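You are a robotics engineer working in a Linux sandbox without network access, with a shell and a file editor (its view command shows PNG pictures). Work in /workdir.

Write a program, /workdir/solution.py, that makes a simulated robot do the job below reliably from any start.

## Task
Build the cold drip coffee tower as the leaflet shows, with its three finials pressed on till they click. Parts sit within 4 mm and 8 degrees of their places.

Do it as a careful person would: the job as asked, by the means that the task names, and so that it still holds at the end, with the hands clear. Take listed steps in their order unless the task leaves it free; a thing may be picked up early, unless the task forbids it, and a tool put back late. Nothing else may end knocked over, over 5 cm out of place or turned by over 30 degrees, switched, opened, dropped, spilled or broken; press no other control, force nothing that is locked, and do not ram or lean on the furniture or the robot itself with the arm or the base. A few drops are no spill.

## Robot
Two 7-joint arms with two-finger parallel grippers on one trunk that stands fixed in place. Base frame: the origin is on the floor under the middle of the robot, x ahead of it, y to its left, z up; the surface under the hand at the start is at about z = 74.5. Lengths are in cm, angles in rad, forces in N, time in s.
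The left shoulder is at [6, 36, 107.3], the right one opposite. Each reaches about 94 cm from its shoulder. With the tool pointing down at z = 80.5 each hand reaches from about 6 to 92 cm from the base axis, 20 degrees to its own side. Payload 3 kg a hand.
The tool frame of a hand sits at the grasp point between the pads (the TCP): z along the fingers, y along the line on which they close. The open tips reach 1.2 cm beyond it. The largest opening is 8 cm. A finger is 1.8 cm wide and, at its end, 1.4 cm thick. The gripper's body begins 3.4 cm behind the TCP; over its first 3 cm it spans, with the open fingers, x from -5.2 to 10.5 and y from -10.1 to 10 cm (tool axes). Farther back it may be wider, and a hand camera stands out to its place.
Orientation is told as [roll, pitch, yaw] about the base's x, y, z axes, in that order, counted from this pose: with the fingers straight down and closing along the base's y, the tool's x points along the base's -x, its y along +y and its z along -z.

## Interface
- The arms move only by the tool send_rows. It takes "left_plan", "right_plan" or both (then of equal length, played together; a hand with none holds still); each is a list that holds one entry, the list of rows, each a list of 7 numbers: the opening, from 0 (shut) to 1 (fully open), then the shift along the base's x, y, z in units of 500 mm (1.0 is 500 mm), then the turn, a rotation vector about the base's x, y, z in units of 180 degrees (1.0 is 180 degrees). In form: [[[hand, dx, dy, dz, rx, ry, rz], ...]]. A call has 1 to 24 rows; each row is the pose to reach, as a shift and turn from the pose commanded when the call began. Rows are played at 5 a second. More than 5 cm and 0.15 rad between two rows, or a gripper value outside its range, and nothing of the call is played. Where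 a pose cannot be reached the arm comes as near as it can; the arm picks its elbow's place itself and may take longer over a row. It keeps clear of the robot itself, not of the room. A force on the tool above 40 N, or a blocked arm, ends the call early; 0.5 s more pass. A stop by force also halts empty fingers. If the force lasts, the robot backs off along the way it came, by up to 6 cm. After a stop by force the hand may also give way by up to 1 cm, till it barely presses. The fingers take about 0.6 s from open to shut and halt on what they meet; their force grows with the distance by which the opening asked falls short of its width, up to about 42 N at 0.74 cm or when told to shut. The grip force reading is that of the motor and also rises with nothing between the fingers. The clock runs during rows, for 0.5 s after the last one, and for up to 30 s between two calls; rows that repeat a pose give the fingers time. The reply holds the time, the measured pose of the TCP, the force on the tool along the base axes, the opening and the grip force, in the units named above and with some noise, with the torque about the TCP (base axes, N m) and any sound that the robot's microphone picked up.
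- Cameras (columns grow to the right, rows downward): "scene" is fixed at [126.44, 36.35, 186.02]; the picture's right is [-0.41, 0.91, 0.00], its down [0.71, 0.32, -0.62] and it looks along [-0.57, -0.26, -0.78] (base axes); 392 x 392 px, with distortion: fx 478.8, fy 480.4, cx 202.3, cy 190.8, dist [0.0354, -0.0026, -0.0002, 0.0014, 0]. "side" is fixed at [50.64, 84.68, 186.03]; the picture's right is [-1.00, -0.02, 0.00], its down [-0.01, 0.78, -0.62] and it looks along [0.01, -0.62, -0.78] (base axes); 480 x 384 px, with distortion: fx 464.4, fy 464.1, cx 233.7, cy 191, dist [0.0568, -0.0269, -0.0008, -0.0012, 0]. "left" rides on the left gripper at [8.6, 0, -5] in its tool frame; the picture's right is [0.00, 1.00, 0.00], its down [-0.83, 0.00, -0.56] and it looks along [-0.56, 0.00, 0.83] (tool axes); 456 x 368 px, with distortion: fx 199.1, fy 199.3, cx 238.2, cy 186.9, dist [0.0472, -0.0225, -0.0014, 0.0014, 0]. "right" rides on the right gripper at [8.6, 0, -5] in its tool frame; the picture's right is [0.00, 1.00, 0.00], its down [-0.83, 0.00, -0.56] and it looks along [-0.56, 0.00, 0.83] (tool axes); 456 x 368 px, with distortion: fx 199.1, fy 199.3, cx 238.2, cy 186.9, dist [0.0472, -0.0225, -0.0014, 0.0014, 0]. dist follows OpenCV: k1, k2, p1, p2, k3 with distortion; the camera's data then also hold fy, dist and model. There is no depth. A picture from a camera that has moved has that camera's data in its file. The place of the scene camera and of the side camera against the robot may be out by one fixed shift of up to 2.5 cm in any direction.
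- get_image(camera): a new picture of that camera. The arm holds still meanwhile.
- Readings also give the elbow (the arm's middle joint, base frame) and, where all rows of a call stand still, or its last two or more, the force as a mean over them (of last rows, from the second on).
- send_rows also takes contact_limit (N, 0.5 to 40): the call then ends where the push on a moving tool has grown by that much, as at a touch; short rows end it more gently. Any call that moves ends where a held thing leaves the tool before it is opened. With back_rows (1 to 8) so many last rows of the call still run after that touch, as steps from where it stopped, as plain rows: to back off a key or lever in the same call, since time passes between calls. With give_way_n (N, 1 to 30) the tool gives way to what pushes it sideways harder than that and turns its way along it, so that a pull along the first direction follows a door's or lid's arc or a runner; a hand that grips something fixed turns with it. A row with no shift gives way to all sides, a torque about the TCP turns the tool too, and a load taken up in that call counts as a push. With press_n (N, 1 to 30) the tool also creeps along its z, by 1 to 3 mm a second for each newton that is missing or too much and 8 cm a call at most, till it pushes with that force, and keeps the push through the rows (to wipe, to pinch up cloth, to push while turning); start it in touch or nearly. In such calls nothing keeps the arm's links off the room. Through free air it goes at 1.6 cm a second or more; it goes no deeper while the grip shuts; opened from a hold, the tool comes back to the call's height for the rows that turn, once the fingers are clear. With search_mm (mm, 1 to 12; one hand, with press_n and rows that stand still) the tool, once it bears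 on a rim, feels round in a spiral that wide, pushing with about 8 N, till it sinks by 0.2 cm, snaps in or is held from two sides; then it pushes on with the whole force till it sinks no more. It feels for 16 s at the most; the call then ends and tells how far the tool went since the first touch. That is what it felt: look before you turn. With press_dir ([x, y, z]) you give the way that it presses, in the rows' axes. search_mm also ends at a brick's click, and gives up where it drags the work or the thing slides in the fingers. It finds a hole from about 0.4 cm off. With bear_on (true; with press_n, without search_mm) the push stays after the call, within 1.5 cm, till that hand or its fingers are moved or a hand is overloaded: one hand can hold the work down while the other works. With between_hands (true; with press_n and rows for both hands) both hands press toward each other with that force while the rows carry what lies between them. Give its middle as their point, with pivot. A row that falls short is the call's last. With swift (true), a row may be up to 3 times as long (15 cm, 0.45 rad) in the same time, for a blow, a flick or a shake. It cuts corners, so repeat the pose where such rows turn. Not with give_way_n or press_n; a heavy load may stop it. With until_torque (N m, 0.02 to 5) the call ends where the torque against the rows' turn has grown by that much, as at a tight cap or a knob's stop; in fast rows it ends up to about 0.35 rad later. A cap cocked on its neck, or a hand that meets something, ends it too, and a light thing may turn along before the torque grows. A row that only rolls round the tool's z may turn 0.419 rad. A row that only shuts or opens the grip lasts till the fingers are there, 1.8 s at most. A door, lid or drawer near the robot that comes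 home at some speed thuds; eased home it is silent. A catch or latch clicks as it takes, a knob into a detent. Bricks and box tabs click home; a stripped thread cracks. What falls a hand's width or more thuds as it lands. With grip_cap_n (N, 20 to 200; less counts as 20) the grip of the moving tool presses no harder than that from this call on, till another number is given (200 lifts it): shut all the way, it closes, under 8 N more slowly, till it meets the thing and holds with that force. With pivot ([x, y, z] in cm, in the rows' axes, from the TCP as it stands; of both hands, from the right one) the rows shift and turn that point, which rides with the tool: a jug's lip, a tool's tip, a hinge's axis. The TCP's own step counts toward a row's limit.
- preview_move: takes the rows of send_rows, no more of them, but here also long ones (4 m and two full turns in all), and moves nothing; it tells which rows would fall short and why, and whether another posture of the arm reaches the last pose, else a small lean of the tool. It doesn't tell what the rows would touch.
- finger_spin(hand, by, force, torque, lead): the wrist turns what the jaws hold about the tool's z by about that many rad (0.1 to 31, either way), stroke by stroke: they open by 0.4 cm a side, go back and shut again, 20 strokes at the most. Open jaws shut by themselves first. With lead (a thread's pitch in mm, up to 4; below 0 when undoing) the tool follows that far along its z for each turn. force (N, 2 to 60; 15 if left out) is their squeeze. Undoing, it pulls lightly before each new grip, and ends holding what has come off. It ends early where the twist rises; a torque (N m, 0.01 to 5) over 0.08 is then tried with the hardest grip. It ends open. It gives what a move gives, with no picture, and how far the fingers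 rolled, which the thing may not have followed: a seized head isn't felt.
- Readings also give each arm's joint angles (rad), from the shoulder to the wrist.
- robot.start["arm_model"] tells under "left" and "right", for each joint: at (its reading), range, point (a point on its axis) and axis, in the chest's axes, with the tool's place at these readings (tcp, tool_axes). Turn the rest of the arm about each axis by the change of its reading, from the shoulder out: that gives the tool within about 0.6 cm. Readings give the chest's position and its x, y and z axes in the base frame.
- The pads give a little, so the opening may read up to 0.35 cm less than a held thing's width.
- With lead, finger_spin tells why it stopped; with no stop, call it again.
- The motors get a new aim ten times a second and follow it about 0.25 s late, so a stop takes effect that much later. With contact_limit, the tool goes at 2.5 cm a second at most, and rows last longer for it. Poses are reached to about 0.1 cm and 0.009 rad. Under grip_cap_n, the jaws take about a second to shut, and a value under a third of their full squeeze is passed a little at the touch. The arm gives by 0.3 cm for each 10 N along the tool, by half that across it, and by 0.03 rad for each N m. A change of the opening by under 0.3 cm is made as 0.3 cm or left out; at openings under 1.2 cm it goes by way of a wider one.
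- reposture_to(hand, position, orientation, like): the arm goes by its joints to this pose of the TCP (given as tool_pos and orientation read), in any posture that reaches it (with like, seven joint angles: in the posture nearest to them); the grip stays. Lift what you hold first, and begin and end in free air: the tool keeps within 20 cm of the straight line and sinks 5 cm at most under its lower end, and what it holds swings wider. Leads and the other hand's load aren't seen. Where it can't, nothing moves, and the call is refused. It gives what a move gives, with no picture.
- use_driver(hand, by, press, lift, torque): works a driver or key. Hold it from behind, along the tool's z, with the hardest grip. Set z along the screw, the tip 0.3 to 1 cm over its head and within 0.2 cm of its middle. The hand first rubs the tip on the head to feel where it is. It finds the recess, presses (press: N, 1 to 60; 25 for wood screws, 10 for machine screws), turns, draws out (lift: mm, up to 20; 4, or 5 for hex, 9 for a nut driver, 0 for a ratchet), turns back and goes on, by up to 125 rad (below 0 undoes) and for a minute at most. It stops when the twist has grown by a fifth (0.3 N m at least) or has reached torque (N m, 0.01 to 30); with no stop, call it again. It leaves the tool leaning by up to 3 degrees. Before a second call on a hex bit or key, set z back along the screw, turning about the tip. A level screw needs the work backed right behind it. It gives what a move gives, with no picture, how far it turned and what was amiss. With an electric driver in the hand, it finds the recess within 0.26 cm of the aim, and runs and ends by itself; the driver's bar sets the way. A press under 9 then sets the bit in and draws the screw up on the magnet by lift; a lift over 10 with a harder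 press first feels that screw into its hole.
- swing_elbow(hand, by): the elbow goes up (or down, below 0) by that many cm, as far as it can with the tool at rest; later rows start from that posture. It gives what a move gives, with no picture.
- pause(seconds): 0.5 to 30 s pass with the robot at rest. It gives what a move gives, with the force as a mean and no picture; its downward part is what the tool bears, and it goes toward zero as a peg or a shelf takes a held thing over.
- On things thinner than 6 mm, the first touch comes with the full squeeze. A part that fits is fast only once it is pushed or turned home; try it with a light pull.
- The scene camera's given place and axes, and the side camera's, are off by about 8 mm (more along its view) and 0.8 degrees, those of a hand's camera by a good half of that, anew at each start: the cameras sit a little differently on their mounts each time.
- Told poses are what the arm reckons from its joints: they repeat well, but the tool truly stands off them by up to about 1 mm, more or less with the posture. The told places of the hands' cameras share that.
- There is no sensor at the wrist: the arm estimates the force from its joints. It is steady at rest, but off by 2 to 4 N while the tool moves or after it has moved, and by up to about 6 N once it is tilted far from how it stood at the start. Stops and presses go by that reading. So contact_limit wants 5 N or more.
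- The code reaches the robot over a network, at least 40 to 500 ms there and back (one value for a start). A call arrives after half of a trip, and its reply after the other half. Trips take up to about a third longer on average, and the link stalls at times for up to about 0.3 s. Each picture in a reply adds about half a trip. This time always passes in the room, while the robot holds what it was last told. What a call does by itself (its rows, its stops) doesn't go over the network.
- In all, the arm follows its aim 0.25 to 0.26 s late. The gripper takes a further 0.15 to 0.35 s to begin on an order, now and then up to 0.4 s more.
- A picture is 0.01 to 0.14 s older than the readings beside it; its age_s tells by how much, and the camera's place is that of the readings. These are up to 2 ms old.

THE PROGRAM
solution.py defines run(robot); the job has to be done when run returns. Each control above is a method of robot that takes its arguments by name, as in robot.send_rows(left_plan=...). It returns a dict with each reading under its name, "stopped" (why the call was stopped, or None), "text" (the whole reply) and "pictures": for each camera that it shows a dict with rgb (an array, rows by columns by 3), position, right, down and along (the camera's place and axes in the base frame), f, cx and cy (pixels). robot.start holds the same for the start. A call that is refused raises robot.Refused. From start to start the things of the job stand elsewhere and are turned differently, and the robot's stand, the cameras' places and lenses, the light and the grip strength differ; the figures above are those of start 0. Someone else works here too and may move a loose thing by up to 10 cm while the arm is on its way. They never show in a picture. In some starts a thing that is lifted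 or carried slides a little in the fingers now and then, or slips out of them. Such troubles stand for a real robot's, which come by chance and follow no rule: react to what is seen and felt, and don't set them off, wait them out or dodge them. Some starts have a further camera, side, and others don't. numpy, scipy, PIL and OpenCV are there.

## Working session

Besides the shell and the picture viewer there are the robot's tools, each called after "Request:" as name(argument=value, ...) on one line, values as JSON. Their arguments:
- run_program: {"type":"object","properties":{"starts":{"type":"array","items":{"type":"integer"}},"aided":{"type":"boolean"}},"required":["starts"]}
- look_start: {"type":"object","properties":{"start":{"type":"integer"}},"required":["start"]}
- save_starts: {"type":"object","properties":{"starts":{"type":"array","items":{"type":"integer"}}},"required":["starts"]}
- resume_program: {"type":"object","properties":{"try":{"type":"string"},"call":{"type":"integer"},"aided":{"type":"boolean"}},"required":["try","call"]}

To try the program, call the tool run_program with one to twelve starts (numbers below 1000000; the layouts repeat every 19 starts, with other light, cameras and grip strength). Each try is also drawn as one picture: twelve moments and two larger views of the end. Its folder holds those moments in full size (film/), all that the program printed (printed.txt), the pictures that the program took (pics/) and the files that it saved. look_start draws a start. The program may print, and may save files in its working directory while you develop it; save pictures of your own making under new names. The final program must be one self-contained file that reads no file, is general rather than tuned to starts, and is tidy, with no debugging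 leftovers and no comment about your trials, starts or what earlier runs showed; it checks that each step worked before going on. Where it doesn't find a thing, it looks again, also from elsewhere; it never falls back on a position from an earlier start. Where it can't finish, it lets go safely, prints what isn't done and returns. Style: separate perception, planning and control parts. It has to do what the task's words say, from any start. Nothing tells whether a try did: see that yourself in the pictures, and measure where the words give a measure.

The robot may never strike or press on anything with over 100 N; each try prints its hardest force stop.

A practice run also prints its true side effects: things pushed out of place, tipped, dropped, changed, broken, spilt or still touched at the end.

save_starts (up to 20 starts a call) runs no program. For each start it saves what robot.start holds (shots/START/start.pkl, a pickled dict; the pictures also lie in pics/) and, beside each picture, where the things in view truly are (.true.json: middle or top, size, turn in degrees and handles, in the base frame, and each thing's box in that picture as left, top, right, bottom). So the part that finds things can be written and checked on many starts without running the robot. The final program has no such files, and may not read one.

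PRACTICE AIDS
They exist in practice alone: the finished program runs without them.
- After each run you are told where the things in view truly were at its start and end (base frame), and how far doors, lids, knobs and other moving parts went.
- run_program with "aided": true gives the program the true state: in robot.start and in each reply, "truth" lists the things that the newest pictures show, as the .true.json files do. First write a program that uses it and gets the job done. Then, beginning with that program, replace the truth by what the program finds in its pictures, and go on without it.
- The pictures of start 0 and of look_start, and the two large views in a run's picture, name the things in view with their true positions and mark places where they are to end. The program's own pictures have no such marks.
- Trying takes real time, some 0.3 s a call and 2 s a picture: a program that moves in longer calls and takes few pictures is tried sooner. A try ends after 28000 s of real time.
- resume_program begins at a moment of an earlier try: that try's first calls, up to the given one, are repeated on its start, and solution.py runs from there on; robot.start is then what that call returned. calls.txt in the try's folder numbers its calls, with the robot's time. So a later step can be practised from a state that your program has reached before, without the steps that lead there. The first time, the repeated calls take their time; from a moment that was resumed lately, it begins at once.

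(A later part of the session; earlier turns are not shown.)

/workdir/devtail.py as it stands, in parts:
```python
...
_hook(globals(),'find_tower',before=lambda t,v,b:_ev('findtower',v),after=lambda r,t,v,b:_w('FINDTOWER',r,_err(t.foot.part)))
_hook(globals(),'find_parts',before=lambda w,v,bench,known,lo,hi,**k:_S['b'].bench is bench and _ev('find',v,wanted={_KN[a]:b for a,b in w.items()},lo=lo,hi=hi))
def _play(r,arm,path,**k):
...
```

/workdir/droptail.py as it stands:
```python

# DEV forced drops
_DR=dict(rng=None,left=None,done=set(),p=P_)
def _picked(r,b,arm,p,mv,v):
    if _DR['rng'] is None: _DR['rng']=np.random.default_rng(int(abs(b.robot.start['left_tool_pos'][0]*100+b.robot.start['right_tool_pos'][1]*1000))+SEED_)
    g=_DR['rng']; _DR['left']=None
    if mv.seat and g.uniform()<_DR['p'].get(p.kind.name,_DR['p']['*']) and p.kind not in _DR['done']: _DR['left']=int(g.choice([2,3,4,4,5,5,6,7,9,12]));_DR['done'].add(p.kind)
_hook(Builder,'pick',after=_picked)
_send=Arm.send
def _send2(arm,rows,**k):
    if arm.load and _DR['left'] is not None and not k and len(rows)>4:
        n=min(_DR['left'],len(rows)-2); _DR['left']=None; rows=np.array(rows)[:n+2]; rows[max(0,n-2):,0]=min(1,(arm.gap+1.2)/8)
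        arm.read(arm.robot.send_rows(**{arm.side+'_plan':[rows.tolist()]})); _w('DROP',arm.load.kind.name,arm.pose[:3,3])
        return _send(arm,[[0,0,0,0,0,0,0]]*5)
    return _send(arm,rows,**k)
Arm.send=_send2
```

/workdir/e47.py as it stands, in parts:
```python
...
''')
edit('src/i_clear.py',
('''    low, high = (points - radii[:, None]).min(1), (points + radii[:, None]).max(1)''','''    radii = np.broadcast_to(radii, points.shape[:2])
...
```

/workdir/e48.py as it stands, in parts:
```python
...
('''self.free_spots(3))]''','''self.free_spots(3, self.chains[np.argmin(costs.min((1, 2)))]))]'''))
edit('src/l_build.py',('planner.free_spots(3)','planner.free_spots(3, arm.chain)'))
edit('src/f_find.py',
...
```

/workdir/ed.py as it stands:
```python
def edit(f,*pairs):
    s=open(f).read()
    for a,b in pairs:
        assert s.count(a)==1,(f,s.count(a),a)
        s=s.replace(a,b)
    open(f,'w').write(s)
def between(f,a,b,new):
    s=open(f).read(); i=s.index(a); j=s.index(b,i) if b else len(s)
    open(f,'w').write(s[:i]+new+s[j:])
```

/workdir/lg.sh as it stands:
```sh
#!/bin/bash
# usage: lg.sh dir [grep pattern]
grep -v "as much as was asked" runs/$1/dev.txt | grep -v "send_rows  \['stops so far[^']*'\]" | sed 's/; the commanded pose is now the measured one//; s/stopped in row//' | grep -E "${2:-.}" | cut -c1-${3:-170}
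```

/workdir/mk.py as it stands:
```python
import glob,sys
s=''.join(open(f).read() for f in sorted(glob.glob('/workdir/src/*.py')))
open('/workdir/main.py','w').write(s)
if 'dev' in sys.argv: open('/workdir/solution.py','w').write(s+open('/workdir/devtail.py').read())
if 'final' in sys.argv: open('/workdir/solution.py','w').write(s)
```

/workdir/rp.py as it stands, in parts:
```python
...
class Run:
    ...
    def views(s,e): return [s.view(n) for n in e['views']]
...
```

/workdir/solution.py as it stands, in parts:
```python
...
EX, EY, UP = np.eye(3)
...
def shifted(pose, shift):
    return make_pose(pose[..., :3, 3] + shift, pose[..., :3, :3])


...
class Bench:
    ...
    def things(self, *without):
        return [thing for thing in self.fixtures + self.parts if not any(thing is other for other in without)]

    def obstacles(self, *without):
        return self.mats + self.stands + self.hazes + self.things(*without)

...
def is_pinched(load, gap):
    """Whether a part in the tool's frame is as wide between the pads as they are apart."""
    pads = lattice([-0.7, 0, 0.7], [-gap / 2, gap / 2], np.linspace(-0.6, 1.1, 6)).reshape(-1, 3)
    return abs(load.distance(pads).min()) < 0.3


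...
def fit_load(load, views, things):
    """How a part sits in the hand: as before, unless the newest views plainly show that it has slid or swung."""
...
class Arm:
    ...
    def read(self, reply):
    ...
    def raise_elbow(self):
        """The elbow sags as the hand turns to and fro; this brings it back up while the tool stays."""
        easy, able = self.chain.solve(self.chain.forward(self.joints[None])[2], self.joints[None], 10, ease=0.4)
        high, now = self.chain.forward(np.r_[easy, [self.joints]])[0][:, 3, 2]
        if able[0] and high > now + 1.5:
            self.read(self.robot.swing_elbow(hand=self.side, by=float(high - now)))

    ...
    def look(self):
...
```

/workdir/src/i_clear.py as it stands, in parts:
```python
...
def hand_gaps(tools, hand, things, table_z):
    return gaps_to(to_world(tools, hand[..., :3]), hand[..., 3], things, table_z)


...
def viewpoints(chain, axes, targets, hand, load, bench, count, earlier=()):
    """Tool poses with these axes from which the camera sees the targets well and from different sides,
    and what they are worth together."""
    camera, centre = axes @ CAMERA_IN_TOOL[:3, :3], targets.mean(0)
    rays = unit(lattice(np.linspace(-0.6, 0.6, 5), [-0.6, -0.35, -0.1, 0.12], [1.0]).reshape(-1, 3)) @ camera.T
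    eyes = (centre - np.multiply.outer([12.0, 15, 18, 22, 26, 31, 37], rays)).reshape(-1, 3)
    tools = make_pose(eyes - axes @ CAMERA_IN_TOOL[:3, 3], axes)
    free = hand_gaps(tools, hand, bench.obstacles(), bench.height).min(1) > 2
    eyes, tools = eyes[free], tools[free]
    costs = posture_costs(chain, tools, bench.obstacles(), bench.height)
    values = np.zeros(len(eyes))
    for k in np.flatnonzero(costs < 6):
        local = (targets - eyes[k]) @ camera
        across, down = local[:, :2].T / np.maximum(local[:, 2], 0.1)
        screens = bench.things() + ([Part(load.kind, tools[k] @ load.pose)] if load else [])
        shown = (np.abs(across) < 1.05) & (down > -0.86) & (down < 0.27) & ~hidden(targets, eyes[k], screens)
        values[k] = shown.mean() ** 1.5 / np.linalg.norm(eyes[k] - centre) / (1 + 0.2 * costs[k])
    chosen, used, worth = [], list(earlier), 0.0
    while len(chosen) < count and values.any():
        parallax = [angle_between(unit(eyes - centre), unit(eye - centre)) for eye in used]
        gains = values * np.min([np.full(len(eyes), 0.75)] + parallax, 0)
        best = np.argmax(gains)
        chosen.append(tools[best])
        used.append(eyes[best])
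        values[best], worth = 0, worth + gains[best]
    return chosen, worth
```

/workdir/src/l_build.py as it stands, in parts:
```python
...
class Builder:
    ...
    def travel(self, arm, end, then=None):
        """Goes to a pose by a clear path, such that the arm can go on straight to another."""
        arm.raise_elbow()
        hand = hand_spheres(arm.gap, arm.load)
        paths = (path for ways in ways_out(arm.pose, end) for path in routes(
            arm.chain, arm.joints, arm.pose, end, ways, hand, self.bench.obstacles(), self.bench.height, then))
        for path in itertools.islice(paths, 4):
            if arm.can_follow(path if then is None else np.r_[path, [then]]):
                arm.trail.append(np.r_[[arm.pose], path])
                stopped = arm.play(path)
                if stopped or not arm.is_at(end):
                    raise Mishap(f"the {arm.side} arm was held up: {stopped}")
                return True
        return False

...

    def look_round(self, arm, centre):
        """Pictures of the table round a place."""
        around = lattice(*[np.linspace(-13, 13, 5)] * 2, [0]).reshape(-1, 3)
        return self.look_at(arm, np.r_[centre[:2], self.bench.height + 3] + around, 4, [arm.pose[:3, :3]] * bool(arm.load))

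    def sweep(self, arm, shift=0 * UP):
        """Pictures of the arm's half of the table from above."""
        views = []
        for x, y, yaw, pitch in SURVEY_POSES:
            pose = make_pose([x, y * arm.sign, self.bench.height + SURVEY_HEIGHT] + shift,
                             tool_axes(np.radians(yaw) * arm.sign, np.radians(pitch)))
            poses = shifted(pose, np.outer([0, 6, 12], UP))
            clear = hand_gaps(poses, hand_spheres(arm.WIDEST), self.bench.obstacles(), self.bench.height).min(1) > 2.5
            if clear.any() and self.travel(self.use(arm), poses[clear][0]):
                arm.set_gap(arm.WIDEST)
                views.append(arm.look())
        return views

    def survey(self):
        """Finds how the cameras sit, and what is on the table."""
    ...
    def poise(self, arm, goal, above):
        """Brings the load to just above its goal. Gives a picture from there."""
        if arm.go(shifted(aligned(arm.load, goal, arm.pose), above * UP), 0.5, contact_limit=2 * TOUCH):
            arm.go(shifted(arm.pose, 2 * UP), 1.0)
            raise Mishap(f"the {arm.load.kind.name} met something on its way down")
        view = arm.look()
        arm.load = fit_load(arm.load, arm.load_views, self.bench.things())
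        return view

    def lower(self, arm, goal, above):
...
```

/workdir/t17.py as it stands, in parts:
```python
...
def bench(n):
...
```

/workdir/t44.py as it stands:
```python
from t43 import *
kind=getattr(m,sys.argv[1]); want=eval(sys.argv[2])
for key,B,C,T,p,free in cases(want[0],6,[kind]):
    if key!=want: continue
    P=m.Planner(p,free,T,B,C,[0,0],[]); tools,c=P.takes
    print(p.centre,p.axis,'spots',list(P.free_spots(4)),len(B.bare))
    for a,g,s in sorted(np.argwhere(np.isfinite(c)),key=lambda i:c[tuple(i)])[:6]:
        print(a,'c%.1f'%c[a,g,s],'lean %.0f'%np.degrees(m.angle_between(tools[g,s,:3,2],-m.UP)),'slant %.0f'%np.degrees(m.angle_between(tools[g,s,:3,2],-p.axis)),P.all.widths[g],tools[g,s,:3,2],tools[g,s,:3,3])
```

```bash
cd /workdir; cat /tmp/bash_jobs.1000/e33095f45882/stdout | cut -c1-130; cat >> mk.py <<'E'
if 'drop' in sys.argv: open('/workdir/solution.py','w').write(s+open('/workdir/devtail.py').read()+open('/workdir/droptail.py').read().replace('P_)',sys.argv[2]+')').replace('SEED_',sys.argv[3]))
E
grep -n "P_\b" droptail.py
```

```text
SUM ('deck', 0) {'D': 50, 'R': 13, 'N': 4, 'B': 5}
SUM ('deck', 0) {'D': 55, 'N': 4, 'R': 10, 'B': 2, 'r': 1}
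SUM ('filter stone', 104) {'D': 14, 'R': 13, 'N': 1}
SUM ('finial', 0) {'N': 1, 'D': 8}
SUM ('finial', 90) {'D': 13, 'R': 17, 'N': 1, 'r': 1}
SUM ('finial', 90) {'D': 14, 'R': 8, 'N': 4, 'B': 1}
SUM ('flask', 90) {'D': 24, 'R': 5, 'N': 2}
SUM ('flask', 90) {'D': 28, 'R': 4, 'N': 1}
SUM ('grounds glass', 90) {'D': 23, 'R': 6, 'N': 3, 'r': 1}
SUM ('grounds glass', 90) {'D': 31, 'N': 1, 'R': 1}
SUM ('lid', 0) {'D': 17, 'N': 1}
SUM ('lid', 145) {'R': 10, 'N': 6, 'r': 4}
SUM ('lid', 145) {'R': 9, 'r': 7, 'N': 2}
SUM ('long post', 90) {'N': 11, 'B': 2, 'R': 8, 'D': 15}
SUM ('long post', 90) {'R': 11, 'D': 19, 'N': 4, 'B': 2}
SUM ('short post', 90) {'B': 2, 'D': 25, 'R': 7, 'N': 2}
SUM ('short post', 90) {'D': 26, 'R': 6, 'B': 2, 'N': 2}
82
done
(9, 6, 5) N deck 0 [ 53.26 -37.22  75.9 ] tower 41 leaflet 20 near 0 takes 0
(14, 6, 4) N deck 0 [ 57.89 -22.13  75.9 ] tower 29 leaflet 3 near 1 takes 0
(18, 6, 5) N deck 0 [ 61.16 -25.4   75.9 ] tower 43 leaflet 9 near 0 takes 0
(5, 6, 3) N deck 0 [ 63.49 -17.58  75.9 ] tower 30 leaflet 13 near -0 takes 0
(3, 2, 5) r deck 0 [48.36 20.75 75.9 ] tower 24 leaflet 26 near -0 takes 14
(1, 6, 3) N deck 0 [72.04 -0.24 74.9 ] tower 18 leaflet 3 near 10 takes 4
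(16, 6, 2) N deck 0 [73.11 16.46 74.9 ] tower 17 leaflet 7 near 18 takes 0
(6, 6, 0) N deck 0 [74.34 11.05 74.9 ] tower 18 leaflet 1 near 16 takes 0
(2, 6, 4) N deck 0 [78.38 -2.01 74.9 ] tower 20 leaflet 0 near 11 takes 0
(8, 4, 1) N filter stone 104 [40.65 14.04 76.  ] tower 11 leaflet 18 near 18 takes 0
(2, 7, 1) N finial 0 [59.93 -9.61 75.55] tower 10 leaflet 27 near 8 takes 0
(2, 7, 2) N finial 90 [ 60.02 -10.38  75.48] tower 11 leaflet 27 near 7 takes 0
(3, 7, 4) N finial 90 [ 60.09 -12.25  75.48] tower 11 leaflet 22 near 4 takes 0
(14, 7, 5) r finial 90 [53.57 -7.53 75.48] tower 14 leaflet 15 near 5 takes 0
(5, 7, 1) N finial 90 [64.65  7.65 75.48] tower 14 leaflet 6 near 17 takes 0
(10, 7, 3) N finial 90 [67.89  1.78 75.48] tower 22 leaflet 3 near 25 takes 0
(6, 7, 3) N finial 90 [75.35  8.82 75.48] tower 19 leaflet 6 near 21 takes 0
(16, 8, 3) N flask 90 [61.36 -1.03 77.5 ] tower 13 leaflet 23 near 5 takes 0
(6, 8, 5) N flask 90 [66.13  2.76 77.5 ] tower 13 leaflet 10 near 7 takes 0
(15, 8, 4) N flask 90 [72.11  9.92 77.5 ] tower 20 leaflet 2 near 18 takes 0
(15, 3, 1) N grounds glass 90 [42.   14.82 77.3 ] tower 12 leaflet 30 near 8 takes 0
(5, 3, 4) r grounds glass 90 [60.3   2.15 77.3 ] tower 12 leaflet 6 near 2 takes 3
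(2, 3, 4) N grounds glass 90 [68.47  6.64 77.3 ] tower 12 leaflet 12 near 18 takes 0
(3, 3, 1) N grounds glass 90 [97.74 33.13 77.3 ] tower 52 leaflet -0 near 26 takes 0
(3, 3, 5) N grounds glass 90 [99.01 37.72 77.3 ] tower 56 leaflet 4 near 27 takes 0
(18, 9, 3) N lid 0 [71.64 11.29 76.  ] tower 22 leaflet 0 near 31 takes 0
(10, 9, 4) r lid 145 [ 32.46 -10.46  76.07] tower 16 leaflet 39 near 32 takes 80
(8, 9, 3) r lid 145 [ 46.37 -11.26  77.07] tower 17 leaflet 21 near 16 takes 49
(14, 9, 0) r lid 145 [ 51.11 -10.49  77.07] tower 15 leaflet 15 near 18 takes 25
(2, 9, 3) N lid 145 [ 62.52 -10.54  76.07] tower 12 leaflet 23 near 23 takes 0
(3, 9, 4) r lid 145 [ 63.72 -24.42  77.07] tower 24 leaflet 17 near 8 takes 66
(10, 9, 1) r lid 145 [ 64.42 -11.29  76.07] tower 21 leaflet 8 near 22 takes 48
(3, 9, 5) r lid 145 [ 66.16 -19.16  77.07] tower 19 leaflet 14 near 13 takes 52
(3, 9, 2) N lid 145 [ 76.7  -11.64  76.07] tower 21 leaflet 4 near 23 takes 0
(8, 9, 1) N lid 145 [44.01 -8.31 76.07] tower 13 leaflet 22 near 20 takes 0
(16, 9, 5) r lid 145 [45.35 13.48 76.07] tower 12 leaflet 40 near 37 takes 31
(8, 9, 5) r lid 145 [47.72 20.68 77.07] tower 20 leaflet 10 near 16 takes 48
(16, 9, 2) r lid 145 [48.34 19.82 76.07] tower 13 leaflet 36 near 29 takes 28
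(3, 9, 0) N lid 145 [49.7   6.66 76.07] tower 12 leaflet 31 near 30 takes 0
(18, 9, 5) N lid 145 [53.66  3.25 76.07] tower 13 leaflet 17 near 23 takes 0
(14, 9, 5) r lid 145 [57.   -4.75 76.07] tower 15 leaflet 10 near 23 takes 17
(14, 9, 2) r lid 145 [58.26 -6.37 76.07] tower 17 leaflet 9 near 22 takes 5
(5, 9, 2) N lid 145 [60.64  6.3  76.07] tower 11 leaflet 8 near 29 takes 0
(18, 9, 1) N lid 145 [60.87  1.94 76.07] tower 18 leaflet 10 near 21 takes 0
(6, 9, 0) N lid 145 [72.16  6.82 76.07] tower 16 leaflet 8 near 30 takes 0
(9, 5, 5) N long post 90 [ 34.46 -10.07  75.48] tower 12 leaflet 29 near 6 takes 0
(1, 5, 0) N long post 90 [ 72.88 -25.16  75.48] tower 34 leaflet 5 near 2 takes 0
(2, 5, 4) N long post 90 [ 82.86 -19.44  75.48] tower 31 leaflet 5 near 8 takes 2
(1, 5, 4) N long post 90 [48.78 -8.89 75.48] tower 14 leaflet 26 near 1 takes 0
(16, 5, 2) N long post 90 [60.96 -0.97 75.48] tower 12 leaflet 23 near 2 takes 0
(5, 5, 5) N long post 90 [64.12  9.58 75.48] tower 14 leaflet 4 near 11 takes 0
(5, 5, 3) N long post 90 [64.52  3.62 75.48] tower 15 leaflet 3 near 8 takes 0
(10, 5, 4) N long post 90 [69.43 -5.97 75.48] tower 24 leaflet 3 near 15 takes 0
(2, 5, 3) N long post 90 [71.29 -7.66 75.48] tower 15 leaflet 12 near 8 takes 14
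(5, 5, 0) N long post 90 [71.34 -0.09 75.48] tower 23 leaflet 0 near 9 takes 0
(2, 5, 2) N long post 90 [71.97 -0.35 75.48] tower 13 leaflet 13 near 12 takes 8
(18, 5, 4) N long post 90 [72.56  4.16 75.48] tower 26 leaflet -0 near 8 takes 0
(2, 5, 0) N long post 90 [75.2  -7.03 75.48] tower 18 leaflet 10 near 7 takes 22
(3, 5, 3) N long post 90 [77.96 -7.42 75.48] tower 20 leaflet 4 near 12 takes 0
(3, 5, 0) N long post 90 [78.92 -0.8  75.48] tower 20 leaflet -0 near 21 takes 0
(8, 1, 2) N short post 90 [62.54  8.13 75.48] tower 25 leaflet 1 near 10 takes 0
(15, 1, 3) N short post 90 [72.39 17.55 75.48] tower 22 leaflet 4 near 8 takes 0
(16, 1, 5) N short post 90 [76.11 32.21 75.48] tower 29 leaflet 7 near 3 takes 0
(3, 1, 4) N short post 90 [87.   34.1  75.48] tower 45 leaflet 0 near 8 takes 0
3:_DR=dict(rng=None,left=None,done=set(),p=P_)
```

```bash
cd /workdir; cat > e49.py <<'E'
from ed import edit, between
edit('src/i_clear.py',
('''    free = hand_gaps(tools, hand, bench.obstacles(), bench.height).min(1) > 2
''','''    sag = 2.5 * UP * bool(load)  # a load may slide down in the fingers
    free = hand_gaps(shifted(tools, -sag), hand, bench.obstacles(), bench.height).min(1) > 2
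'''))
edit('src/l_build.py',
('''        arm.raise_elbow()
        hand =''','''        arm.raise_elbow()
        if arm.load and not is_pinched(arm.load, arm.gap):
            self.look_at_load(arm)
        hand ='''),
('''                views.append(arm.look())
                arm.load = fit_load(arm.load, arm.load_views, self.bench.things())
                return views
''','''                return views + [self.look_at_load(arm)]
'''),
('''        view = arm.look()
        arm.load = fit_load(arm.load, arm.load_views, self.bench.things())
        return view
''','''        return self.look_at_load(arm)
'''),
('''    def look_round(self''','''    def look_at_load(self, arm):
        """Takes a picture, and corrects how the load sits in the hand."""
        view = arm.look()
        arm.load = fit_load(arm.load, arm.load_views, self.bench.things())
        return view

    def look_round(self'''))
E
python e49.py && python mk.py drop "{'*':.3}" 0 && python t44.py LONG_POST "(2,5,0)" | head -1; tail -15 solution.py | head -4
```

```text
# DEV forced drops
_DR=dict(rng=None,left=None,done=set(),p={'*':.3})
def _picked(r,b,arm,p,mv,v):
    if _DR['rng'] is None: _DR['rng']=np.random.default_rng(int(abs(b.robot.start['left_tool_pos'][0]*100+b.robot.start['right_tool_pos'][1]*1000))+0)Traceback (most recent call last):
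  File "/workdir/t44.py", line 6, in <module>
    print(p.centre,p.axis,'spots',list(P.free_spots(4)),len(B.bare))
                                       ~~~~~~~~~~~~^^^
TypeError: Planner.free_spots() missing 1 required positional argument: 'chain'
```

Request:
run_program(starts=[18,4,12,1,3,5,9,15], aided=true)

```text
start 18: the program ran to its end; ended at 1626 s after 1094 calls; force stops 0; side effects: none; picture: runs/014_start18/film.png
truly, at the start (base frame, cm): drip tower base middle [49.7, 16.0, 76.3], turned -97.0 degrees; drip carafe middle [50.8, 31.5, 79.3], turned -75.0 degrees; short tower post middle [60.5, 42.2, 81.8], turned -93.0 degrees; long tower post middle [65.6, -4.6, 82.4], turned -96.0 degrees; short tower post middle [60.3, 37.7, 81.8], turned -93.0 degrees; long tower post middle [65.1, -9.1, 82.4], turned -96.0 degrees; short tower post middle [60.1, 33.2, 81.8], turned -93.0 degrees; long tower post middle [64.7, -13.6, 82.4], turned -96.0 degrees; tower deck middle [44.3, 50.1, 77.1], turned -93.0 degrees; tower deck middle [47.5, -19.0, 77.1], turned -96.0 degrees; grounds glass middle [63.5, 48.3, 79.9], turned -83.0 degrees; filter stone middle [42.3, 29.5, 78.6], turned 94.0 degrees; water flask middle [75.7, -28.6, 77.5], turned -114.0 degrees; flask lid middle [56.9, -6.2, 77.0], turned -96.0 degrees; finial middle [45.8, 5.0, 75.5], turned -179.0 degrees; finial middle [44.5, -4.9, 76.5], turned 98.0 degrees
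truly, at the end (base frame, cm): drip tower base middle [49.7, 16.0, 76.3], turned -97.0 degrees; drip carafe middle [49.8, 16.0, 80.5], turned -76.0 degrees; short tower post middle [46.1, 11.1, 83.0], turned -109.0 degrees; long tower post middle [36.4, 1.6, 76.0], turned 53.0 degrees; short tower post middle [55.9, 15.3, 83.1], turned -51.0 degrees; long tower post middle [47.3, 21.7, 94.9], turned -97.0 degrees; short tower post middle [47.3, 21.8, 83.0], turned -98.0 degrees; long tower post middle [46.1, 11.1, 94.9], turned -92.0 degrees; tower deck middle [44.3, 50.1, 77.1], turned -93.0 degrees; tower deck middle [49.7, 16.1, 87.6], turned -97.0 degrees; grounds glass middle [49.7, 16.1, 89.8], turned -94.0 degrees; filter stone middle [49.8, 16.0, 92.0], turned 44.0 degrees; water flask middle [75.7, -28.6, 77.5], turned -114.0 degrees; flask lid middle [56.9, -6.2, 77.0], turned -96.0 degrees; finial middle [45.8, 5.0, 75.5], turned -178.0 degrees; finial middle [44.5, -4.9, 76.5], turned 98.0 degrees
Trying again: the short post slipped out of the left hand
Trying again: the long post slipped out of the left hand
Trying again: the long post is not where it was
Trying again: the long post is not where it was
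Trying again: the fingers closed to 0.0 cm on the long post
Trying again: the long post is not where it was
Trying again: the long post has shifted
Trying again: the long post has shifted
Trying again: the long post has shifted
Trying again: the long post is not where it was
Trying again: the fingers closed to 0.0 cm on the long post
Trying again: the long post is not where it was
Trying again: the long post has shifted
Trying again: the fingers closed to 0.0 cm on the long post
Trying again: the long post is not where it was
  ~~~~~~~~~~~~~~~~~^^^^^^^
  File "solution.py", line 2152, in search_tower
    self.bench.parts += find_parts(self.lacking(), views, self.bench, self.bench.things(),
                        ~~~~~~~~~~^^^^^^^^^^^^^^^^^^^^^^^^^^^^^^^^^^^^^^^^^^^^^^^^^^^^^^^^
                                   middle[:2] - 13, middle[:2] + 13, height, keen=True)
                                   ^^^^^^^^^^^^^^^^^^^^^^^^^^^^^^^^^^^^^^^^^^^^^^^^^^^^
  File "solution.py", line 2565, in f
    if before: before(*a,**k)
               ~~~~~~^^^^^^^^
TypeError: <lambda>() takes 6 positional arguments but 7 were given

start 4: the program ran to its end; ended at 986 s after 607 calls; force stops 0; side effects: none; picture: runs/014_start4/film.png
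truly, at the start (base frame, cm): drip tower base middle [57.9, 5.8, 76.3], turned 63.0 degrees; drip carafe middle [62.7, 26.0, 79.3], turned -112.0 degrees; short tower post middle [71.2, 32.4, 81.8], turned -89.0 degrees; long tower post middle [72.1, -13.3, 82.4], turned -89.0 degrees; short tower post middle [71.3, 27.9, 81.8], turned -89.0 degrees; long tower post middle [72.2, -17.8, 82.4], turned -89.0 degrees; short tower post middle [71.4, 23.4, 81.8], turned -89.0 degrees; long tower post middle [72.3, -22.3, 82.4], turned -89.0 degrees; tower deck middle [54.5, 39.2, 77.1], turned -89.0 degrees; tower deck middle [56.0, -29.9, 77.1], turned -89.0 degrees; grounds glass middle [69.4, 43.3, 80.1], turned -89.0 degrees; filter stone middle [50.9, 25.4, 79.1], turned -89.0 degrees; water flask middle [77.5, -29.6, 80.4], turned 100.0 degrees; flask lid middle [64.0, -12.2, 77.0], turned -132.0 degrees; finial middle [57.9, -19.1, 76.5], turned 99.0 degrees; finial middle [56.4, -15.3, 76.5], turned -3.0 degrees
truly, at the end (base frame, cm): drip tower base middle [57.9, 5.8, 76.3], turned 63.0 degrees; drip carafe middle [58.0, 5.7, 80.5], turned -132.0 degrees; short tower post middle [63.2, 9.2, 83.0], turned -167.0 degrees; long tower post middle [58.3, -0.5, 94.9], turned -89.0 degrees; short tower post middle [58.3, -0.5, 83.0], turned 154.0 degrees; long tower post middle [52.4, 8.5, 94.9], turned -87.0 degrees; short tower post middle [52.4, 8.6, 83.0], turned -75.0 degrees; long tower post middle [76.3, -1.6, 75.5], turned -84.0 degrees; tower deck middle [54.5, 39.2, 77.1], turned -89.0 degrees; tower deck middle [58.0, 5.7, 87.6], turned -57.0 degrees; grounds glass middle [58.0, 5.8, 89.8], turned -84.0 degrees; filter stone middle [58.1, 5.8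, 92.0], turned -87.0 degrees; water flask middle [77.5, -29.6, 80.4], turned 100.0 degrees; flask lid middle [64.0, -12.2, 77.0], turned -132.0 degrees; finial middle [57.9, -19.1, 76.5], turned 99.0 degrees; finial middle [56.4, -15.3, 76.5], turned -3.0 degrees
Trying again: the short post slipped out of the left hand
Trying again: the long post slipped out of the right hand
Trying again: no grip was found for the long post
Trying again: no grip was found for the long post
Trying again: no grip was found for the long post
Trying again: no grip was found for the long post
Trying again: no grip was found for the long post
Trying again: no grip was found for the long post
Trying again: no grip was found for the long post
Trying again: no grip was found for the long post
Trying again: no grip was found for the long post
Trying again: no grip was found for the long post
Trying again: no grip was found for the long post
Trying again: no grip was found for the long post
Trying again: no grip was found for the long post
Trying again: no grip was found for the long post
Trying again: no grip was found for the long post
Not done: long post, deck, finial, flask, lid.

start 12: the program ran to its end; ended at 1164 s after 885 calls; force stops 0; side effects: none; picture: runs/014_start12/film.png
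truly, at the start (base frame, cm): drip tower base middle [42.3, -4.4, 76.3], turned -179.0 degrees; drip carafe middle [50.7, 16.3, 79.3], turned 58.0 degrees; short tower post middle [57.2, 22.3, 81.8], turned -91.0 degrees; long tower post middle [57.8, -22.3, 82.4], turned -85.0 degrees; short tower post middle [57.1, 17.8, 81.8], turned -91.0 degrees; long tower post middle [58.2, -26.8, 82.4], turned -85.0 degrees; short tower post middle [57.0, 13.3, 81.8], turned -91.0 degrees; long tower post middle [58.6, -31.2, 82.4], turned -85.0 degrees; tower deck middle [40.8, 29.8, 77.1], turned -91.0 degrees; tower deck middle [42.9, -40.0, 77.1], turned -85.0 degrees; grounds glass middle [60.4, 36.7, 79.9], turned -47.0 degrees; filter stone middle [40.4, 16.8, 79.1], turned 32.0 degrees; water flask middle [60.2, -49.3, 80.4], turned -103.0 degrees; flask lid middle [49.6, -25.6, 77.0], turned -85.0 degrees; finial middle [30.7, -23.5, 75.5], turned 101.0 degrees; finial middle [39.8, -28.5, 76.5], turned -85.0 degrees
truly, at the end (base frame, cm): drip tower base middle [42.3, -4.4, 76.3], turned -179.0 degrees; drip carafe middle [42.3, -4.4, 80.5], turned 40.0 degrees; short tower post middle [42.4, -10.6, 83.0], turned -109.0 degrees; long tower post middle [36.9, -1.4, 94.9], turned -89.0 degrees; short tower post middle [36.9, -1.4, 83.0], turned -52.0 degrees; long tower post middle [42.5, -10.6, 94.9], turned -82.0 degrees; short tower post middle [47.6, -1.3, 83.0], turned -144.0 degrees; long tower post middle [47.6, -1.3, 94.9], turned -92.0 degrees; tower deck middle [42.3, -4.5, 100.6], turned 61.0 degrees; tower deck middle [42.3, -4.5, 87.6], turned -59.0 degrees; grounds glass middle [42.3, -4.4, 89.8], turned -44.0 degrees; filter stone middle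 [42.3, -4.4, 92.0], turned 29.0 degrees; water flask middle [42.4, -4.4, 102.9], turned -101.0 degrees; flask lid middle [42.4, -4.4, 109.5], turned -90.0 degrees; finial middle [36.8, -1.4, 102.2], turned -168.0 degrees; finial middle [42.4, -10.6, 102.2], turned -88.0 degrees
Trying again: the deck slipped out of the right hand
Trying again: the finial slipped out of the right hand
Trying again: the left arm finds no way to the finial
Trying again: the left arm finds no way to the finial
Trying again: the finial does not go in
The tower is built.

start 1: the program ran to its end; ended at 279 s after 211 calls; force stops 0; side effects: dt carafe broken; picture: runs/014_start1/film.png
truly, at the start (base frame, cm): drip tower base middle [54.8, 3.6, 76.3], turned -102.0 degrees; drip carafe middle [61.8, 18.6, 79.0], turned 179.0 degrees; short tower post middle [69.5, 31.6, 81.8], turned -89.0 degrees; long tower post middle [67.2, -12.4, 82.4], turned -85.0 degrees; short tower post middle [69.6, 27.1, 81.8], turned -89.0 degrees; long tower post middle [67.6, -16.9, 82.4], turned -85.0 degrees; short tower post middle [69.6, 22.6, 81.8], turned -89.0 degrees; long tower post middle [68.1, -21.4, 82.4], turned -85.0 degrees; tower deck middle [53.0, 38.6, 77.1], turned -89.0 degrees; tower deck middle [52.3, -30.1, 77.1], turned -85.0 degrees; grounds glass middle [69.5, 56.1, 77.3], turned -173.0 degrees; filter stone middle [46.8, 18.2, 78.7], turned -141.0 degrees; water flask middle [73.7, -34.6, 80.4], turned 88.0 degrees; flask lid middle [59.0, -15.7, 77.0], turned -85.0 degrees; finial middle [46.3, -12.1, 76.5], turned 38.0 degrees; finial middle [44.6, -19.5, 76.5], turned -107.0 degrees
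truly, at the end (base frame, cm): drip tower base middle [55.1, 3.7, 76.3], turned -102.0 degrees; drip carafe middle [950.0, -285.7, -5996.3], turned -93.0 degrees; short tower post middle [69.5, 31.6, 81.8], turned -89.0 degrees; long tower post middle [67.2, -12.4, 82.4], turned -85.0 degrees; short tower post middle [69.6, 27.1, 81.8], turned -89.0 degrees; long tower post middle [67.6, -16.9, 82.4], turned -85.0 degrees; short tower post middle [69.6, 22.6, 81.8], turned -89.0 degrees; long tower post middle [68.1, -21.4, 82.4], turned -85.0 degrees; tower deck middle [53.0, 38.6, 77.1], turned -89.0 degrees; tower deck middle [52.3, -30.1, 77.1], turned -85.0 degrees; grounds glass middle [69.5, 56.1, 77.3], turned -173.0 degrees; filter stone middle [46.8, 18.2, 78.7], turned -141.0 degrees; water flask middle [73.7, -34.6, 80.4], turned 88.0 degrees; flask lid middle [59.0, -15.7, 77.0], turned -85.0 degrees; finial middle [46.3, -12.1, 76.5], turned 38.0 degrees; finial middle [44.6, -19.5, 76.5], turned -107.0 degrees
Trying again: the carafe does not sit in its place
Trying again: the carafe is not where it was
  ~~~~~~~~~~~~~~~~~^^^^^^^
  File "solution.py", line 2152, in search_tower
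    self.bench.parts += find_parts(self.lacking(), views, self.bench, self.bench.things(),
                        ~~~~~~~~~~^^^^^^^^^^^^^^^^^^^^^^^^^^^^^^^^^^^^^^^^^^^^^^^^^^^^^^^^
                                   middle[:2] - 13, middle[:2] + 13, height, keen=True)
                                   ^^^^^^^^^^^^^^^^^^^^^^^^^^^^^^^^^^^^^^^^^^^^^^^^^^^^
  File "solution.py", line 2565, in f
    if before: before(*a,**k)
               ~~~~~~^^^^^^^^
TypeError: <lambda>() takes 6 positional arguments but 7 were given

start 3: the program ran to its end; ended at 1290 s after 873 calls; force stops 0; side effects: none; picture: runs/014_start3/film.png
truly, at the start (base frame, cm): drip tower base middle [58.9, -1.2, 76.3], turned -77.0 degrees; drip carafe middle [60.8, 13.9, 79.0], turned 69.0 degrees; short tower post middle [68.0, 27.0, 81.8], turned -90.0 degrees; long tower post middle [68.2, -17.7, 82.4], turned -89.0 degrees; short tower post middle [68.0, 22.5, 81.8], turned -90.0 degrees; long tower post middle [68.3, -22.2, 82.4], turned -89.0 degrees; short tower post middle [68.0, 18.0, 81.8], turned -90.0 degrees; long tower post middle [68.4, -26.7, 82.4], turned -89.0 degrees; tower deck middle [51.5, 34.2, 77.1], turned -90.0 degrees; tower deck middle [52.1, -34.3, 77.1], turned -89.0 degrees; grounds glass middle [75.2, 41.9, 77.7], turned 98.0 degrees; filter stone middle [47.2, 22.9, 79.1], turned -178.0 degrees; water flask middle [82.3, -38.0, 77.5], turned 92.0 degrees; flask lid middle [59.7, -20.4, 77.0], turned -89.0 degrees; finial middle [52.9, -13.5, 75.5], turned -168.0 degrees; finial middle [48.1, -23.2, 76.5], turned -116.0 degrees
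truly, at the end (base frame, cm): drip tower base middle [58.9, -1.2, 76.3], turned -77.0 degrees; drip carafe middle [59.0, -1.3, 80.5], turned 57.0 degrees; short tower post middle [64.9, 0.2, 83.0], turned -170.0 degrees; long tower post middle [57.1, -7.1, 94.9], turned -94.0 degrees; short tower post middle [57.1, -7.1, 83.0], turned -113.0 degrees; long tower post middle [65.0, 0.2, 94.9], turned -83.0 degrees; short tower post middle [54.7, 3.3, 83.0], turned -96.0 degrees; long tower post middle [54.7, 3.3, 94.9], turned -98.0 degrees; tower deck middle [59.0, -1.1, 100.6], turned -77.0 degrees; tower deck middle [59.0, -1.2, 87.6], turned -77.0 degrees; grounds glass middle [59.0, -1.2, 89.8], turned 92.0 degrees; filter stone middle [59.1, -1.2, 92.0], turned -178.0 degrees; water flask middle [82.3, -38.0, 77.5], turned 92.0 degrees; flask lid middle [59.7, -20.4, 77.0], turned -89.0 degrees; finial middle [57.1, -7.1, 102.1], turned -89.0 degrees; finial middle [65.0, 0.2, 102.1], turned -99.0 degrees
Trying again: the short post slipped out of the left hand
Trying again: the finial slipped out of the right hand
Trying again: no grip was found for the finial
Trying again: no grip was found for the finial
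Trying again: no grip was found for the finial
Trying again: no grip was found for the finial
Trying again: no grip was found for the finial
Trying again: the finial slipped out of the right hand
Trying again: no grip was found for the finial
Trying again: no grip was found for the finial
Trying again: no grip was found for the finial
Trying again: no grip was found for the finial
Trying again: no grip was found for the finial
Trying again: no grip was found for the finial
Trying again: no grip was found for the finial
Not done: finial, flask, lid.

start 5: the program ran to its end; ended at 1258 s after 906 calls; force stops 0; side effects: none; picture: runs/014_start5/film.png
truly, at the start (base frame, cm): drip tower base middle [50.7, 9.9, 76.3], turned 75.0 degrees; drip carafe middle [48.9, 30.9, 79.3], turned -90.0 degrees; short tower post middle [63.0, 37.0, 81.8], turned -92.0 degrees; long tower post middle [64.1, -8.8, 82.4], turned -93.0 degrees; short tower post middle [63.0, 32.5, 81.8], turned -90.0 degrees; long tower post middle [63.8, -13.3, 82.4], turned -93.0 degrees; short tower post middle [63.0, 28.0, 81.8], turned -90.0 degrees; long tower post middle [63.6, -17.8, 82.4], turned -93.0 degrees; tower deck middle [46.5, 44.2, 77.1], turned -90.0 degrees; tower deck middle [46.7, -24.1, 77.1], turned -93.0 degrees; grounds glass middle [77.2, 43.9, 77.3], turned 34.0 degrees; filter stone middle [67.5, 54.2, 78.6], turned 61.0 degrees; water flask middle [59.0, -34.7, 80.4], turned -167.0 degrees; flask lid middle [55.5, -10.9, 77.0], turned -93.0 degrees; finial middle [42.8, -7.7, 76.5], turned 127.0 degrees; finial middle [57.0, -3.6, 75.5], turned 164.0 degrees
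truly, at the end (base frame, cm): drip tower base middle [50.7, 9.9, 76.3], turned 75.0 degrees; drip carafe middle [50.6, 9.8, 80.5], turned -95.0 degrees; short tower post middle [55.1, 14.3, 83.0], turned -160.0 degrees; long tower post middle [52.3, 3.9, 94.9], turned -96.0 degrees; short tower post middle [52.3, 3.9, 83.0], turned -89.0 degrees; long tower post middle [44.7, 11.5, 94.9], turned -88.0 degrees; short tower post middle [44.7, 11.5, 83.0], turned 92.0 degrees; long tower post middle [55.1, 14.3, 94.9], turned -76.0 degrees; tower deck middle [50.7, 9.9, 87.6], turned -45.0 degrees; tower deck middle [50.7, 10.0, 100.6], turned 75.0 degrees; grounds glass middle [50.8, 9.9, 89.8], turned 89.0 degrees; filter stone middle [50.8, 9.9, 92.0], turned 58.0 degrees; water flask middle [50.6, 9.9, 102.9], turned -160.0 degrees; flask lid middle [50.6, 9.9, 109.5], turned -102.0 degrees; finial middle [55.1, 14.3, 102.1], turned 125.0 degrees; finial middle [44.7, 11.5, 102.1], turned 99.0 degrees
Trying again: the short post slipped out of the left hand
Trying again: the deck slipped out of the left hand
Trying again: the long post slipped out of the right hand
Trying again: the left arm finds no way to the finial
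Trying again: the finial slipped out of the left hand
The tower is built.

start 9: the program ran to its end; ended at 767 s after 432 calls; force stops 0; side effects: none; picture: runs/014_start9/film.png
truly, at the start (base frame, cm): drip tower base middle [39.2, 0.9, 76.3], turned 63.0 degrees; drip carafe middle [43.3, 20.8, 79.3], turned -93.0 degrees; short tower post middle [55.1, 26.6, 81.8], turned -96.0 degrees; long tower post middle [54.9, -17.1, 82.4], turned -94.0 degrees; short tower post middle [54.9, 22.1, 81.8], turned -93.0 degrees; long tower post middle [54.6, -21.6, 82.4], turned -94.0 degrees; short tower post middle [54.6, 17.6, 81.8], turned -93.0 degrees; long tower post middle [54.3, -26.1, 82.4], turned -94.0 degrees; tower deck middle [39.1, 34.8, 77.1], turned -93.0 degrees; tower deck middle [37.3, -32.1, 77.1], turned -94.0 degrees; grounds glass middle [60.9, 28.1, 77.3], turned 21.0 degrees; filter stone middle [27.9, 21.6, 78.6], turned 172.0 degrees; water flask middle [47.8, -25.4, 78.8], turned 14.0 degrees; flask lid middle [45.9, -17.9, 77.0], turned -95.0 degrees; finial middle [27.2, -19.0, 75.5], turned -158.0 degrees; finial middle [39.5, -17.3, 76.5], turned -127.0 degrees
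truly, at the end (base frame, cm): drip tower base middle [32.2, 5.7, 76.3], turned 61.0 degrees; drip carafe middle [32.3, 5.7, 80.5], turned -95.0 degrees; short tower post middle [26.8, 8.6, 83.0], turned -69.0 degrees; long tower post middle [54.9, -17.1, 82.4], turned -94.0 degrees; short tower post middle [37.6, 8.9, 83.0], turned -128.0 degrees; long tower post middle [54.6, -21.6, 82.4], turned -94.0 degrees; short tower post middle [32.3, -0.5, 83.0], turned -97.0 degrees; long tower post middle [54.3, -26.1, 82.4], turned -94.0 degrees; tower deck middle [39.1, 34.8, 77.1], turned -93.0 degrees; tower deck middle [32.3, 5.7, 87.6], turned -59.0 degrees; grounds glass middle [32.2, 5.7, 89.8], turned 175.0 degrees; filter stone middle [37.8, 17.0, 77.0], turned -12.0 degrees; water flask middle [47.8, -25.4, 78.8], turned 14.0 degrees; flask lid middle [45.9, -17.9, 77.0], turned -95.0 degrees; finial middle [27.2, -19.0, 75.5], turned -158.0 degrees; finial middle [39.5, -17.3, 76.5], turned -127.0 degrees
Trying again: the right arm finds no way to the filter stone
Trying again: the right arm finds no way to the filter stone
Trying again: the filter stone slipped out of the right hand
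  ~~~~~~~~~~~~~~~~~^^^^^^^
  File "solution.py", line 2152, in search_tower
    self.bench.parts += find_parts(self.lacking(), views, self.bench, self.bench.things(),
                        ~~~~~~~~~~^^^^^^^^^^^^^^^^^^^^^^^^^^^^^^^^^^^^^^^^^^^^^^^^^^^^^^^^
                                   middle[:2] - 13, middle[:2] + 13, height, keen=True)
                                   ^^^^^^^^^^^^^^^^^^^^^^^^^^^^^^^^^^^^^^^^^^^^^^^^^^^^
  File "solution.py", line 2565, in f
    if before: before(*a,**k)
               ~~~~~~^^^^^^^^
TypeError: <lambda>() takes 6 positional arguments but 7 were given

start 15: the program ran to its end; ended at 792 s after 561 calls; force stops 0; side effects: dt filter on the floor; picture: runs/014_start15/film.png
truly, at the start (base frame, cm): drip tower base middle [52.6, 9.2, 76.3], turned -103.0 degrees; drip carafe middle [56.4, 29.7, 79.3], turned 67.0 degrees; short tower post middle [65.2, 35.0, 81.8], turned -95.0 degrees; long tower post middle [63.0, -8.0, 82.4], turned -90.0 degrees; short tower post middle [64.8, 30.5, 81.8], turned -95.0 degrees; long tower post middle [63.0, -12.5, 82.4], turned -90.0 degrees; short tower post middle [64.4, 26.0, 81.8], turned -95.0 degrees; long tower post middle [63.0, -17.0, 82.4], turned -90.0 degrees; tower deck middle [49.4, 43.5, 77.1], turned -95.0 degrees; tower deck middle [46.5, -24.2, 77.1], turned -90.0 degrees; grounds glass middle [60.9, 55.3, 77.7], turned 154.0 degrees; filter stone middle [40.0, 29.9, 79.1], turned 146.0 degrees; water flask middle [63.3, -35.4, 80.4], turned 16.0 degrees; flask lid middle [54.5, -10.5, 77.0], turned -90.0 degrees; finial middle [58.5, -3.1, 75.5], turned -10.0 degrees; finial middle [44.4, -14.1, 76.5], turned -93.0 degrees
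truly, at the end (base frame, cm): drip tower base middle [52.4, 9.4, 76.3], turned -101.0 degrees; drip carafe middle [52.4, 9.3, 80.5], turned 58.0 degrees; short tower post middle [58.5, 8.2, 83.0], turned -64.0 degrees; long tower post middle [63.0, -8.0, 82.4], turned -90.0 degrees; short tower post middle [48.3, 4.7, 83.0], turned -131.0 degrees; long tower post middle [63.0, -12.5, 82.4], turned -90.0 degrees; short tower post middle [50.3, 15.3, 83.0], turned -101.0 degrees; long tower post middle [63.0, -17.0, 82.4], turned -90.0 degrees; tower deck middle [49.4, 43.5, 77.1], turned -95.0 degrees; tower deck middle [52.4, 9.4, 87.6], turned 139.0 degrees; grounds glass middle [52.4, 9.4, 89.8], turned 99.0 degrees; filter stone middle [2.6, 30.5, 3.6], turned 44.0 degrees; water flask middle [63.3, -35.4, 80.4], turned 16.0 degrees; flask lid middle [57.5, -15.5, 77.0], turned -85.0 degrees; finial middle [50.1, -41.9, 75.5], turned 178.0 degrees; finial middle [44.4, -14.1, 76.5], turned -93.0 degrees
Trying again: the lid has been moved
Trying again: the carafe slipped out of the left hand
Trying again: the deck slipped out of the right hand
Trying again: the filter stone slipped out of the left hand
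  ~~~~~~~~~~~~~~~~~^^^^^^^
  File "solution.py", line 2152, in search_tower
    self.bench.parts += find_parts(self.lacking(), views, self.bench, self.bench.things(),
                        ~~~~~~~~~~^^^^^^^^^^^^^^^^^^^^^^^^^^^^^^^^^^^^^^^^^^^^^^^^^^^^^^^^
                                   middle[:2] - 13, middle[:2] + 13, height, keen=True)
                                   ^^^^^^^^^^^^^^^^^^^^^^^^^^^^^^^^^^^^^^^^^^^^^^^^^^^^
  File "solution.py", line 2565, in f
    if before: before(*a,**k)
               ~~~~~~^^^^^^^^
TypeError: <lambda>() takes 6 positional arguments but 7 were given
```

```bash
cd /workdir; sed -i 's/before=lambda w,v,bench,known,lo,hi,\*\*k:/before=lambda w,v,bench,known,lo,hi,*a,**k:/' devtail.py; ./lg.sh 014_start1 . 200 | grep -v elbow | head -40; cat runs/014_start1/calls.txt | sed -n '105,150p' | cut -c1-120
```

```text
72s c60 p18 survey 74.48465083416272 [('deck', 0.72), ('base', 0.66), ('deck', 0.64), ('long ', 0.71), ('long ', 0.63), ('short', 0.62), ('short', 0.56), ('long ', 0.54), ('short', 0.52), ('groun', 0.
105s c70 p21 inspect base 3 [54.71  3.72 76.29] err[-0.09  0.12 -0.01] t0.0/0 s0.68 dyaw0.4 moved 0.1
115s c79 p24 inspect finial 3 [ 46.19 -12.    76.54] err[-0.11  0.1   0.04] t0.0/0 s0.75 moved 0.1
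130s c90 p27 inspect carafe 3 [61.98 18.71 79.12] err[0.18 0.11 0.12] t19.6/20 s0.53 moved 0.1
135s c94 p28   confirm [61.98 18.71 79.13] err[0.18 0.11 0.13] t19.6/20 s0.53
135s c94 p28 PICK carafe left c2.2 seat lean 20 slant 0
139s c96 p29   confirm [61.98 18.71 79.17] err[0.18 0.11 0.17] t19.7/20 s0.53
143s c98 p29   gap 5.97 q [ 0.38  0.52 -0.    1.96 -0.43  0.84 -0.86]
149s c107 p32   load [0. 0. 0.] [-0. -0. -0.] s0.54
149s c107 p32   tower True 0.58 ['[54.96  3.74 76.4 ] err[0.16 0.14 0.1 ] t0.0/0 s0.68 dyaw0.5']
151s c109 p33   load [0. 0. 0.] [-0. -0. -0.] s0.54
151s c109 p33   tower True 0.55 ['[54.97  3.73 76.4 ] err[0.17 0.13 0.1 ] t0.0/0 s0.68 dyaw0.5']
153s c110 p33   over [55.    3.74 81.72] err[0.3  0.14 0.02] t0.0/1 s0.54 lean 0
155s c111 p33   left 0.06
163s c117 p35 MISHAP the carafe does not sit in its place
178s c128 p38 inspect carafe 3 NONE 
178s c128 p38 MISHAP the carafe is not where it was
191s c142 p42 search_near carafe []
267s c201 p59     send_rows  ['heard: crash'] [69.57, -14.73, 108.01] [0.1, 0.5, 0.9] 8.0
279s c211 p63 Traceback (most recent call last):
  File "solution.py", line 2612, in run
    try: _run(_R(robot))
         ~~~~^^^^^^^^^^^
  File "solution.py", line 2523, in run
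    builder.build()
    ~~~~~~~~~~~~~^^
  File "solution.py", line 2504, in build
    if not self.persist(lambda: self.finished(step), lambda: self.advance(step), 6 + 4 * len(step)):
           ~~~~~~~~~~~~^^^^^^^^^^^^^^^^^^^^^^^^^^^^^^^^^^^^^^^^^^^^^^^^^^^^^^^^^^^^^^^^^^^^^^^^^^^^
  File "solution.py", line 2437, in persist
    self.catch_up()
    ~~~~~~~~~~~~~^^
  File "solution.py", line 2163, in catch_up
    self.search_table()
    ~~~~~~~~~~~~~~~~~^^
  File "solution.py", line 2566, in f
    r=o(*a,**k)
  File "solution.py", line 2144, in search_table
    self.search_tower(views)
    ~~~~~~~~~~~~~~~~~^^^^^^^
105 147.4 s preview_move
106 148.9 s send_rows
107 149.0 s get_image
108 151.2 s send_rows
109 151.3 s get_image
110 152.9 s send_rows
111 155.1 s send_rows
112 156.2 s send_rows
113 158.4 s send_rows
114 158.4 s get_image
115 159.4 s preview_move
116 163.0 s send_rows
117 163.0 s get_image
118 163.6 s preview_move
119 168.1 s send_rows
120 169.0 s preview_move
121 173.8 s send_rows
122 173.8 s get_image
123 174.0 s preview_move
124 175.5 s send_rows
125 175.6 s get_image
126 175.7 s preview_move
127 177.6 s send_rows
128 177.7 s get_image
129 178.3 s preview_move
130 179.6 s send_rows
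131 180.0 s preview_move
132 184.0 s send_rows
133 184.0 s get_image
134 184.2 s preview_move
135 186.3 s send_rows
136 186.3 s get_image
137 186.5 s preview_move
138 188.4 s send_rows
139 188.5 s get_image
140 188.7 s preview_move
141 190.6 s send_rows
142 190.7 s get_image
143 191.3 s preview_move
144 195.8 s send_rows
145 197.0 s swing_elbow
146 197.1 s preview_move
147 201.2 s send_rows
148 202.4 s send_rows
149 202.4 s get_image
150 202.6 s preview_move
```

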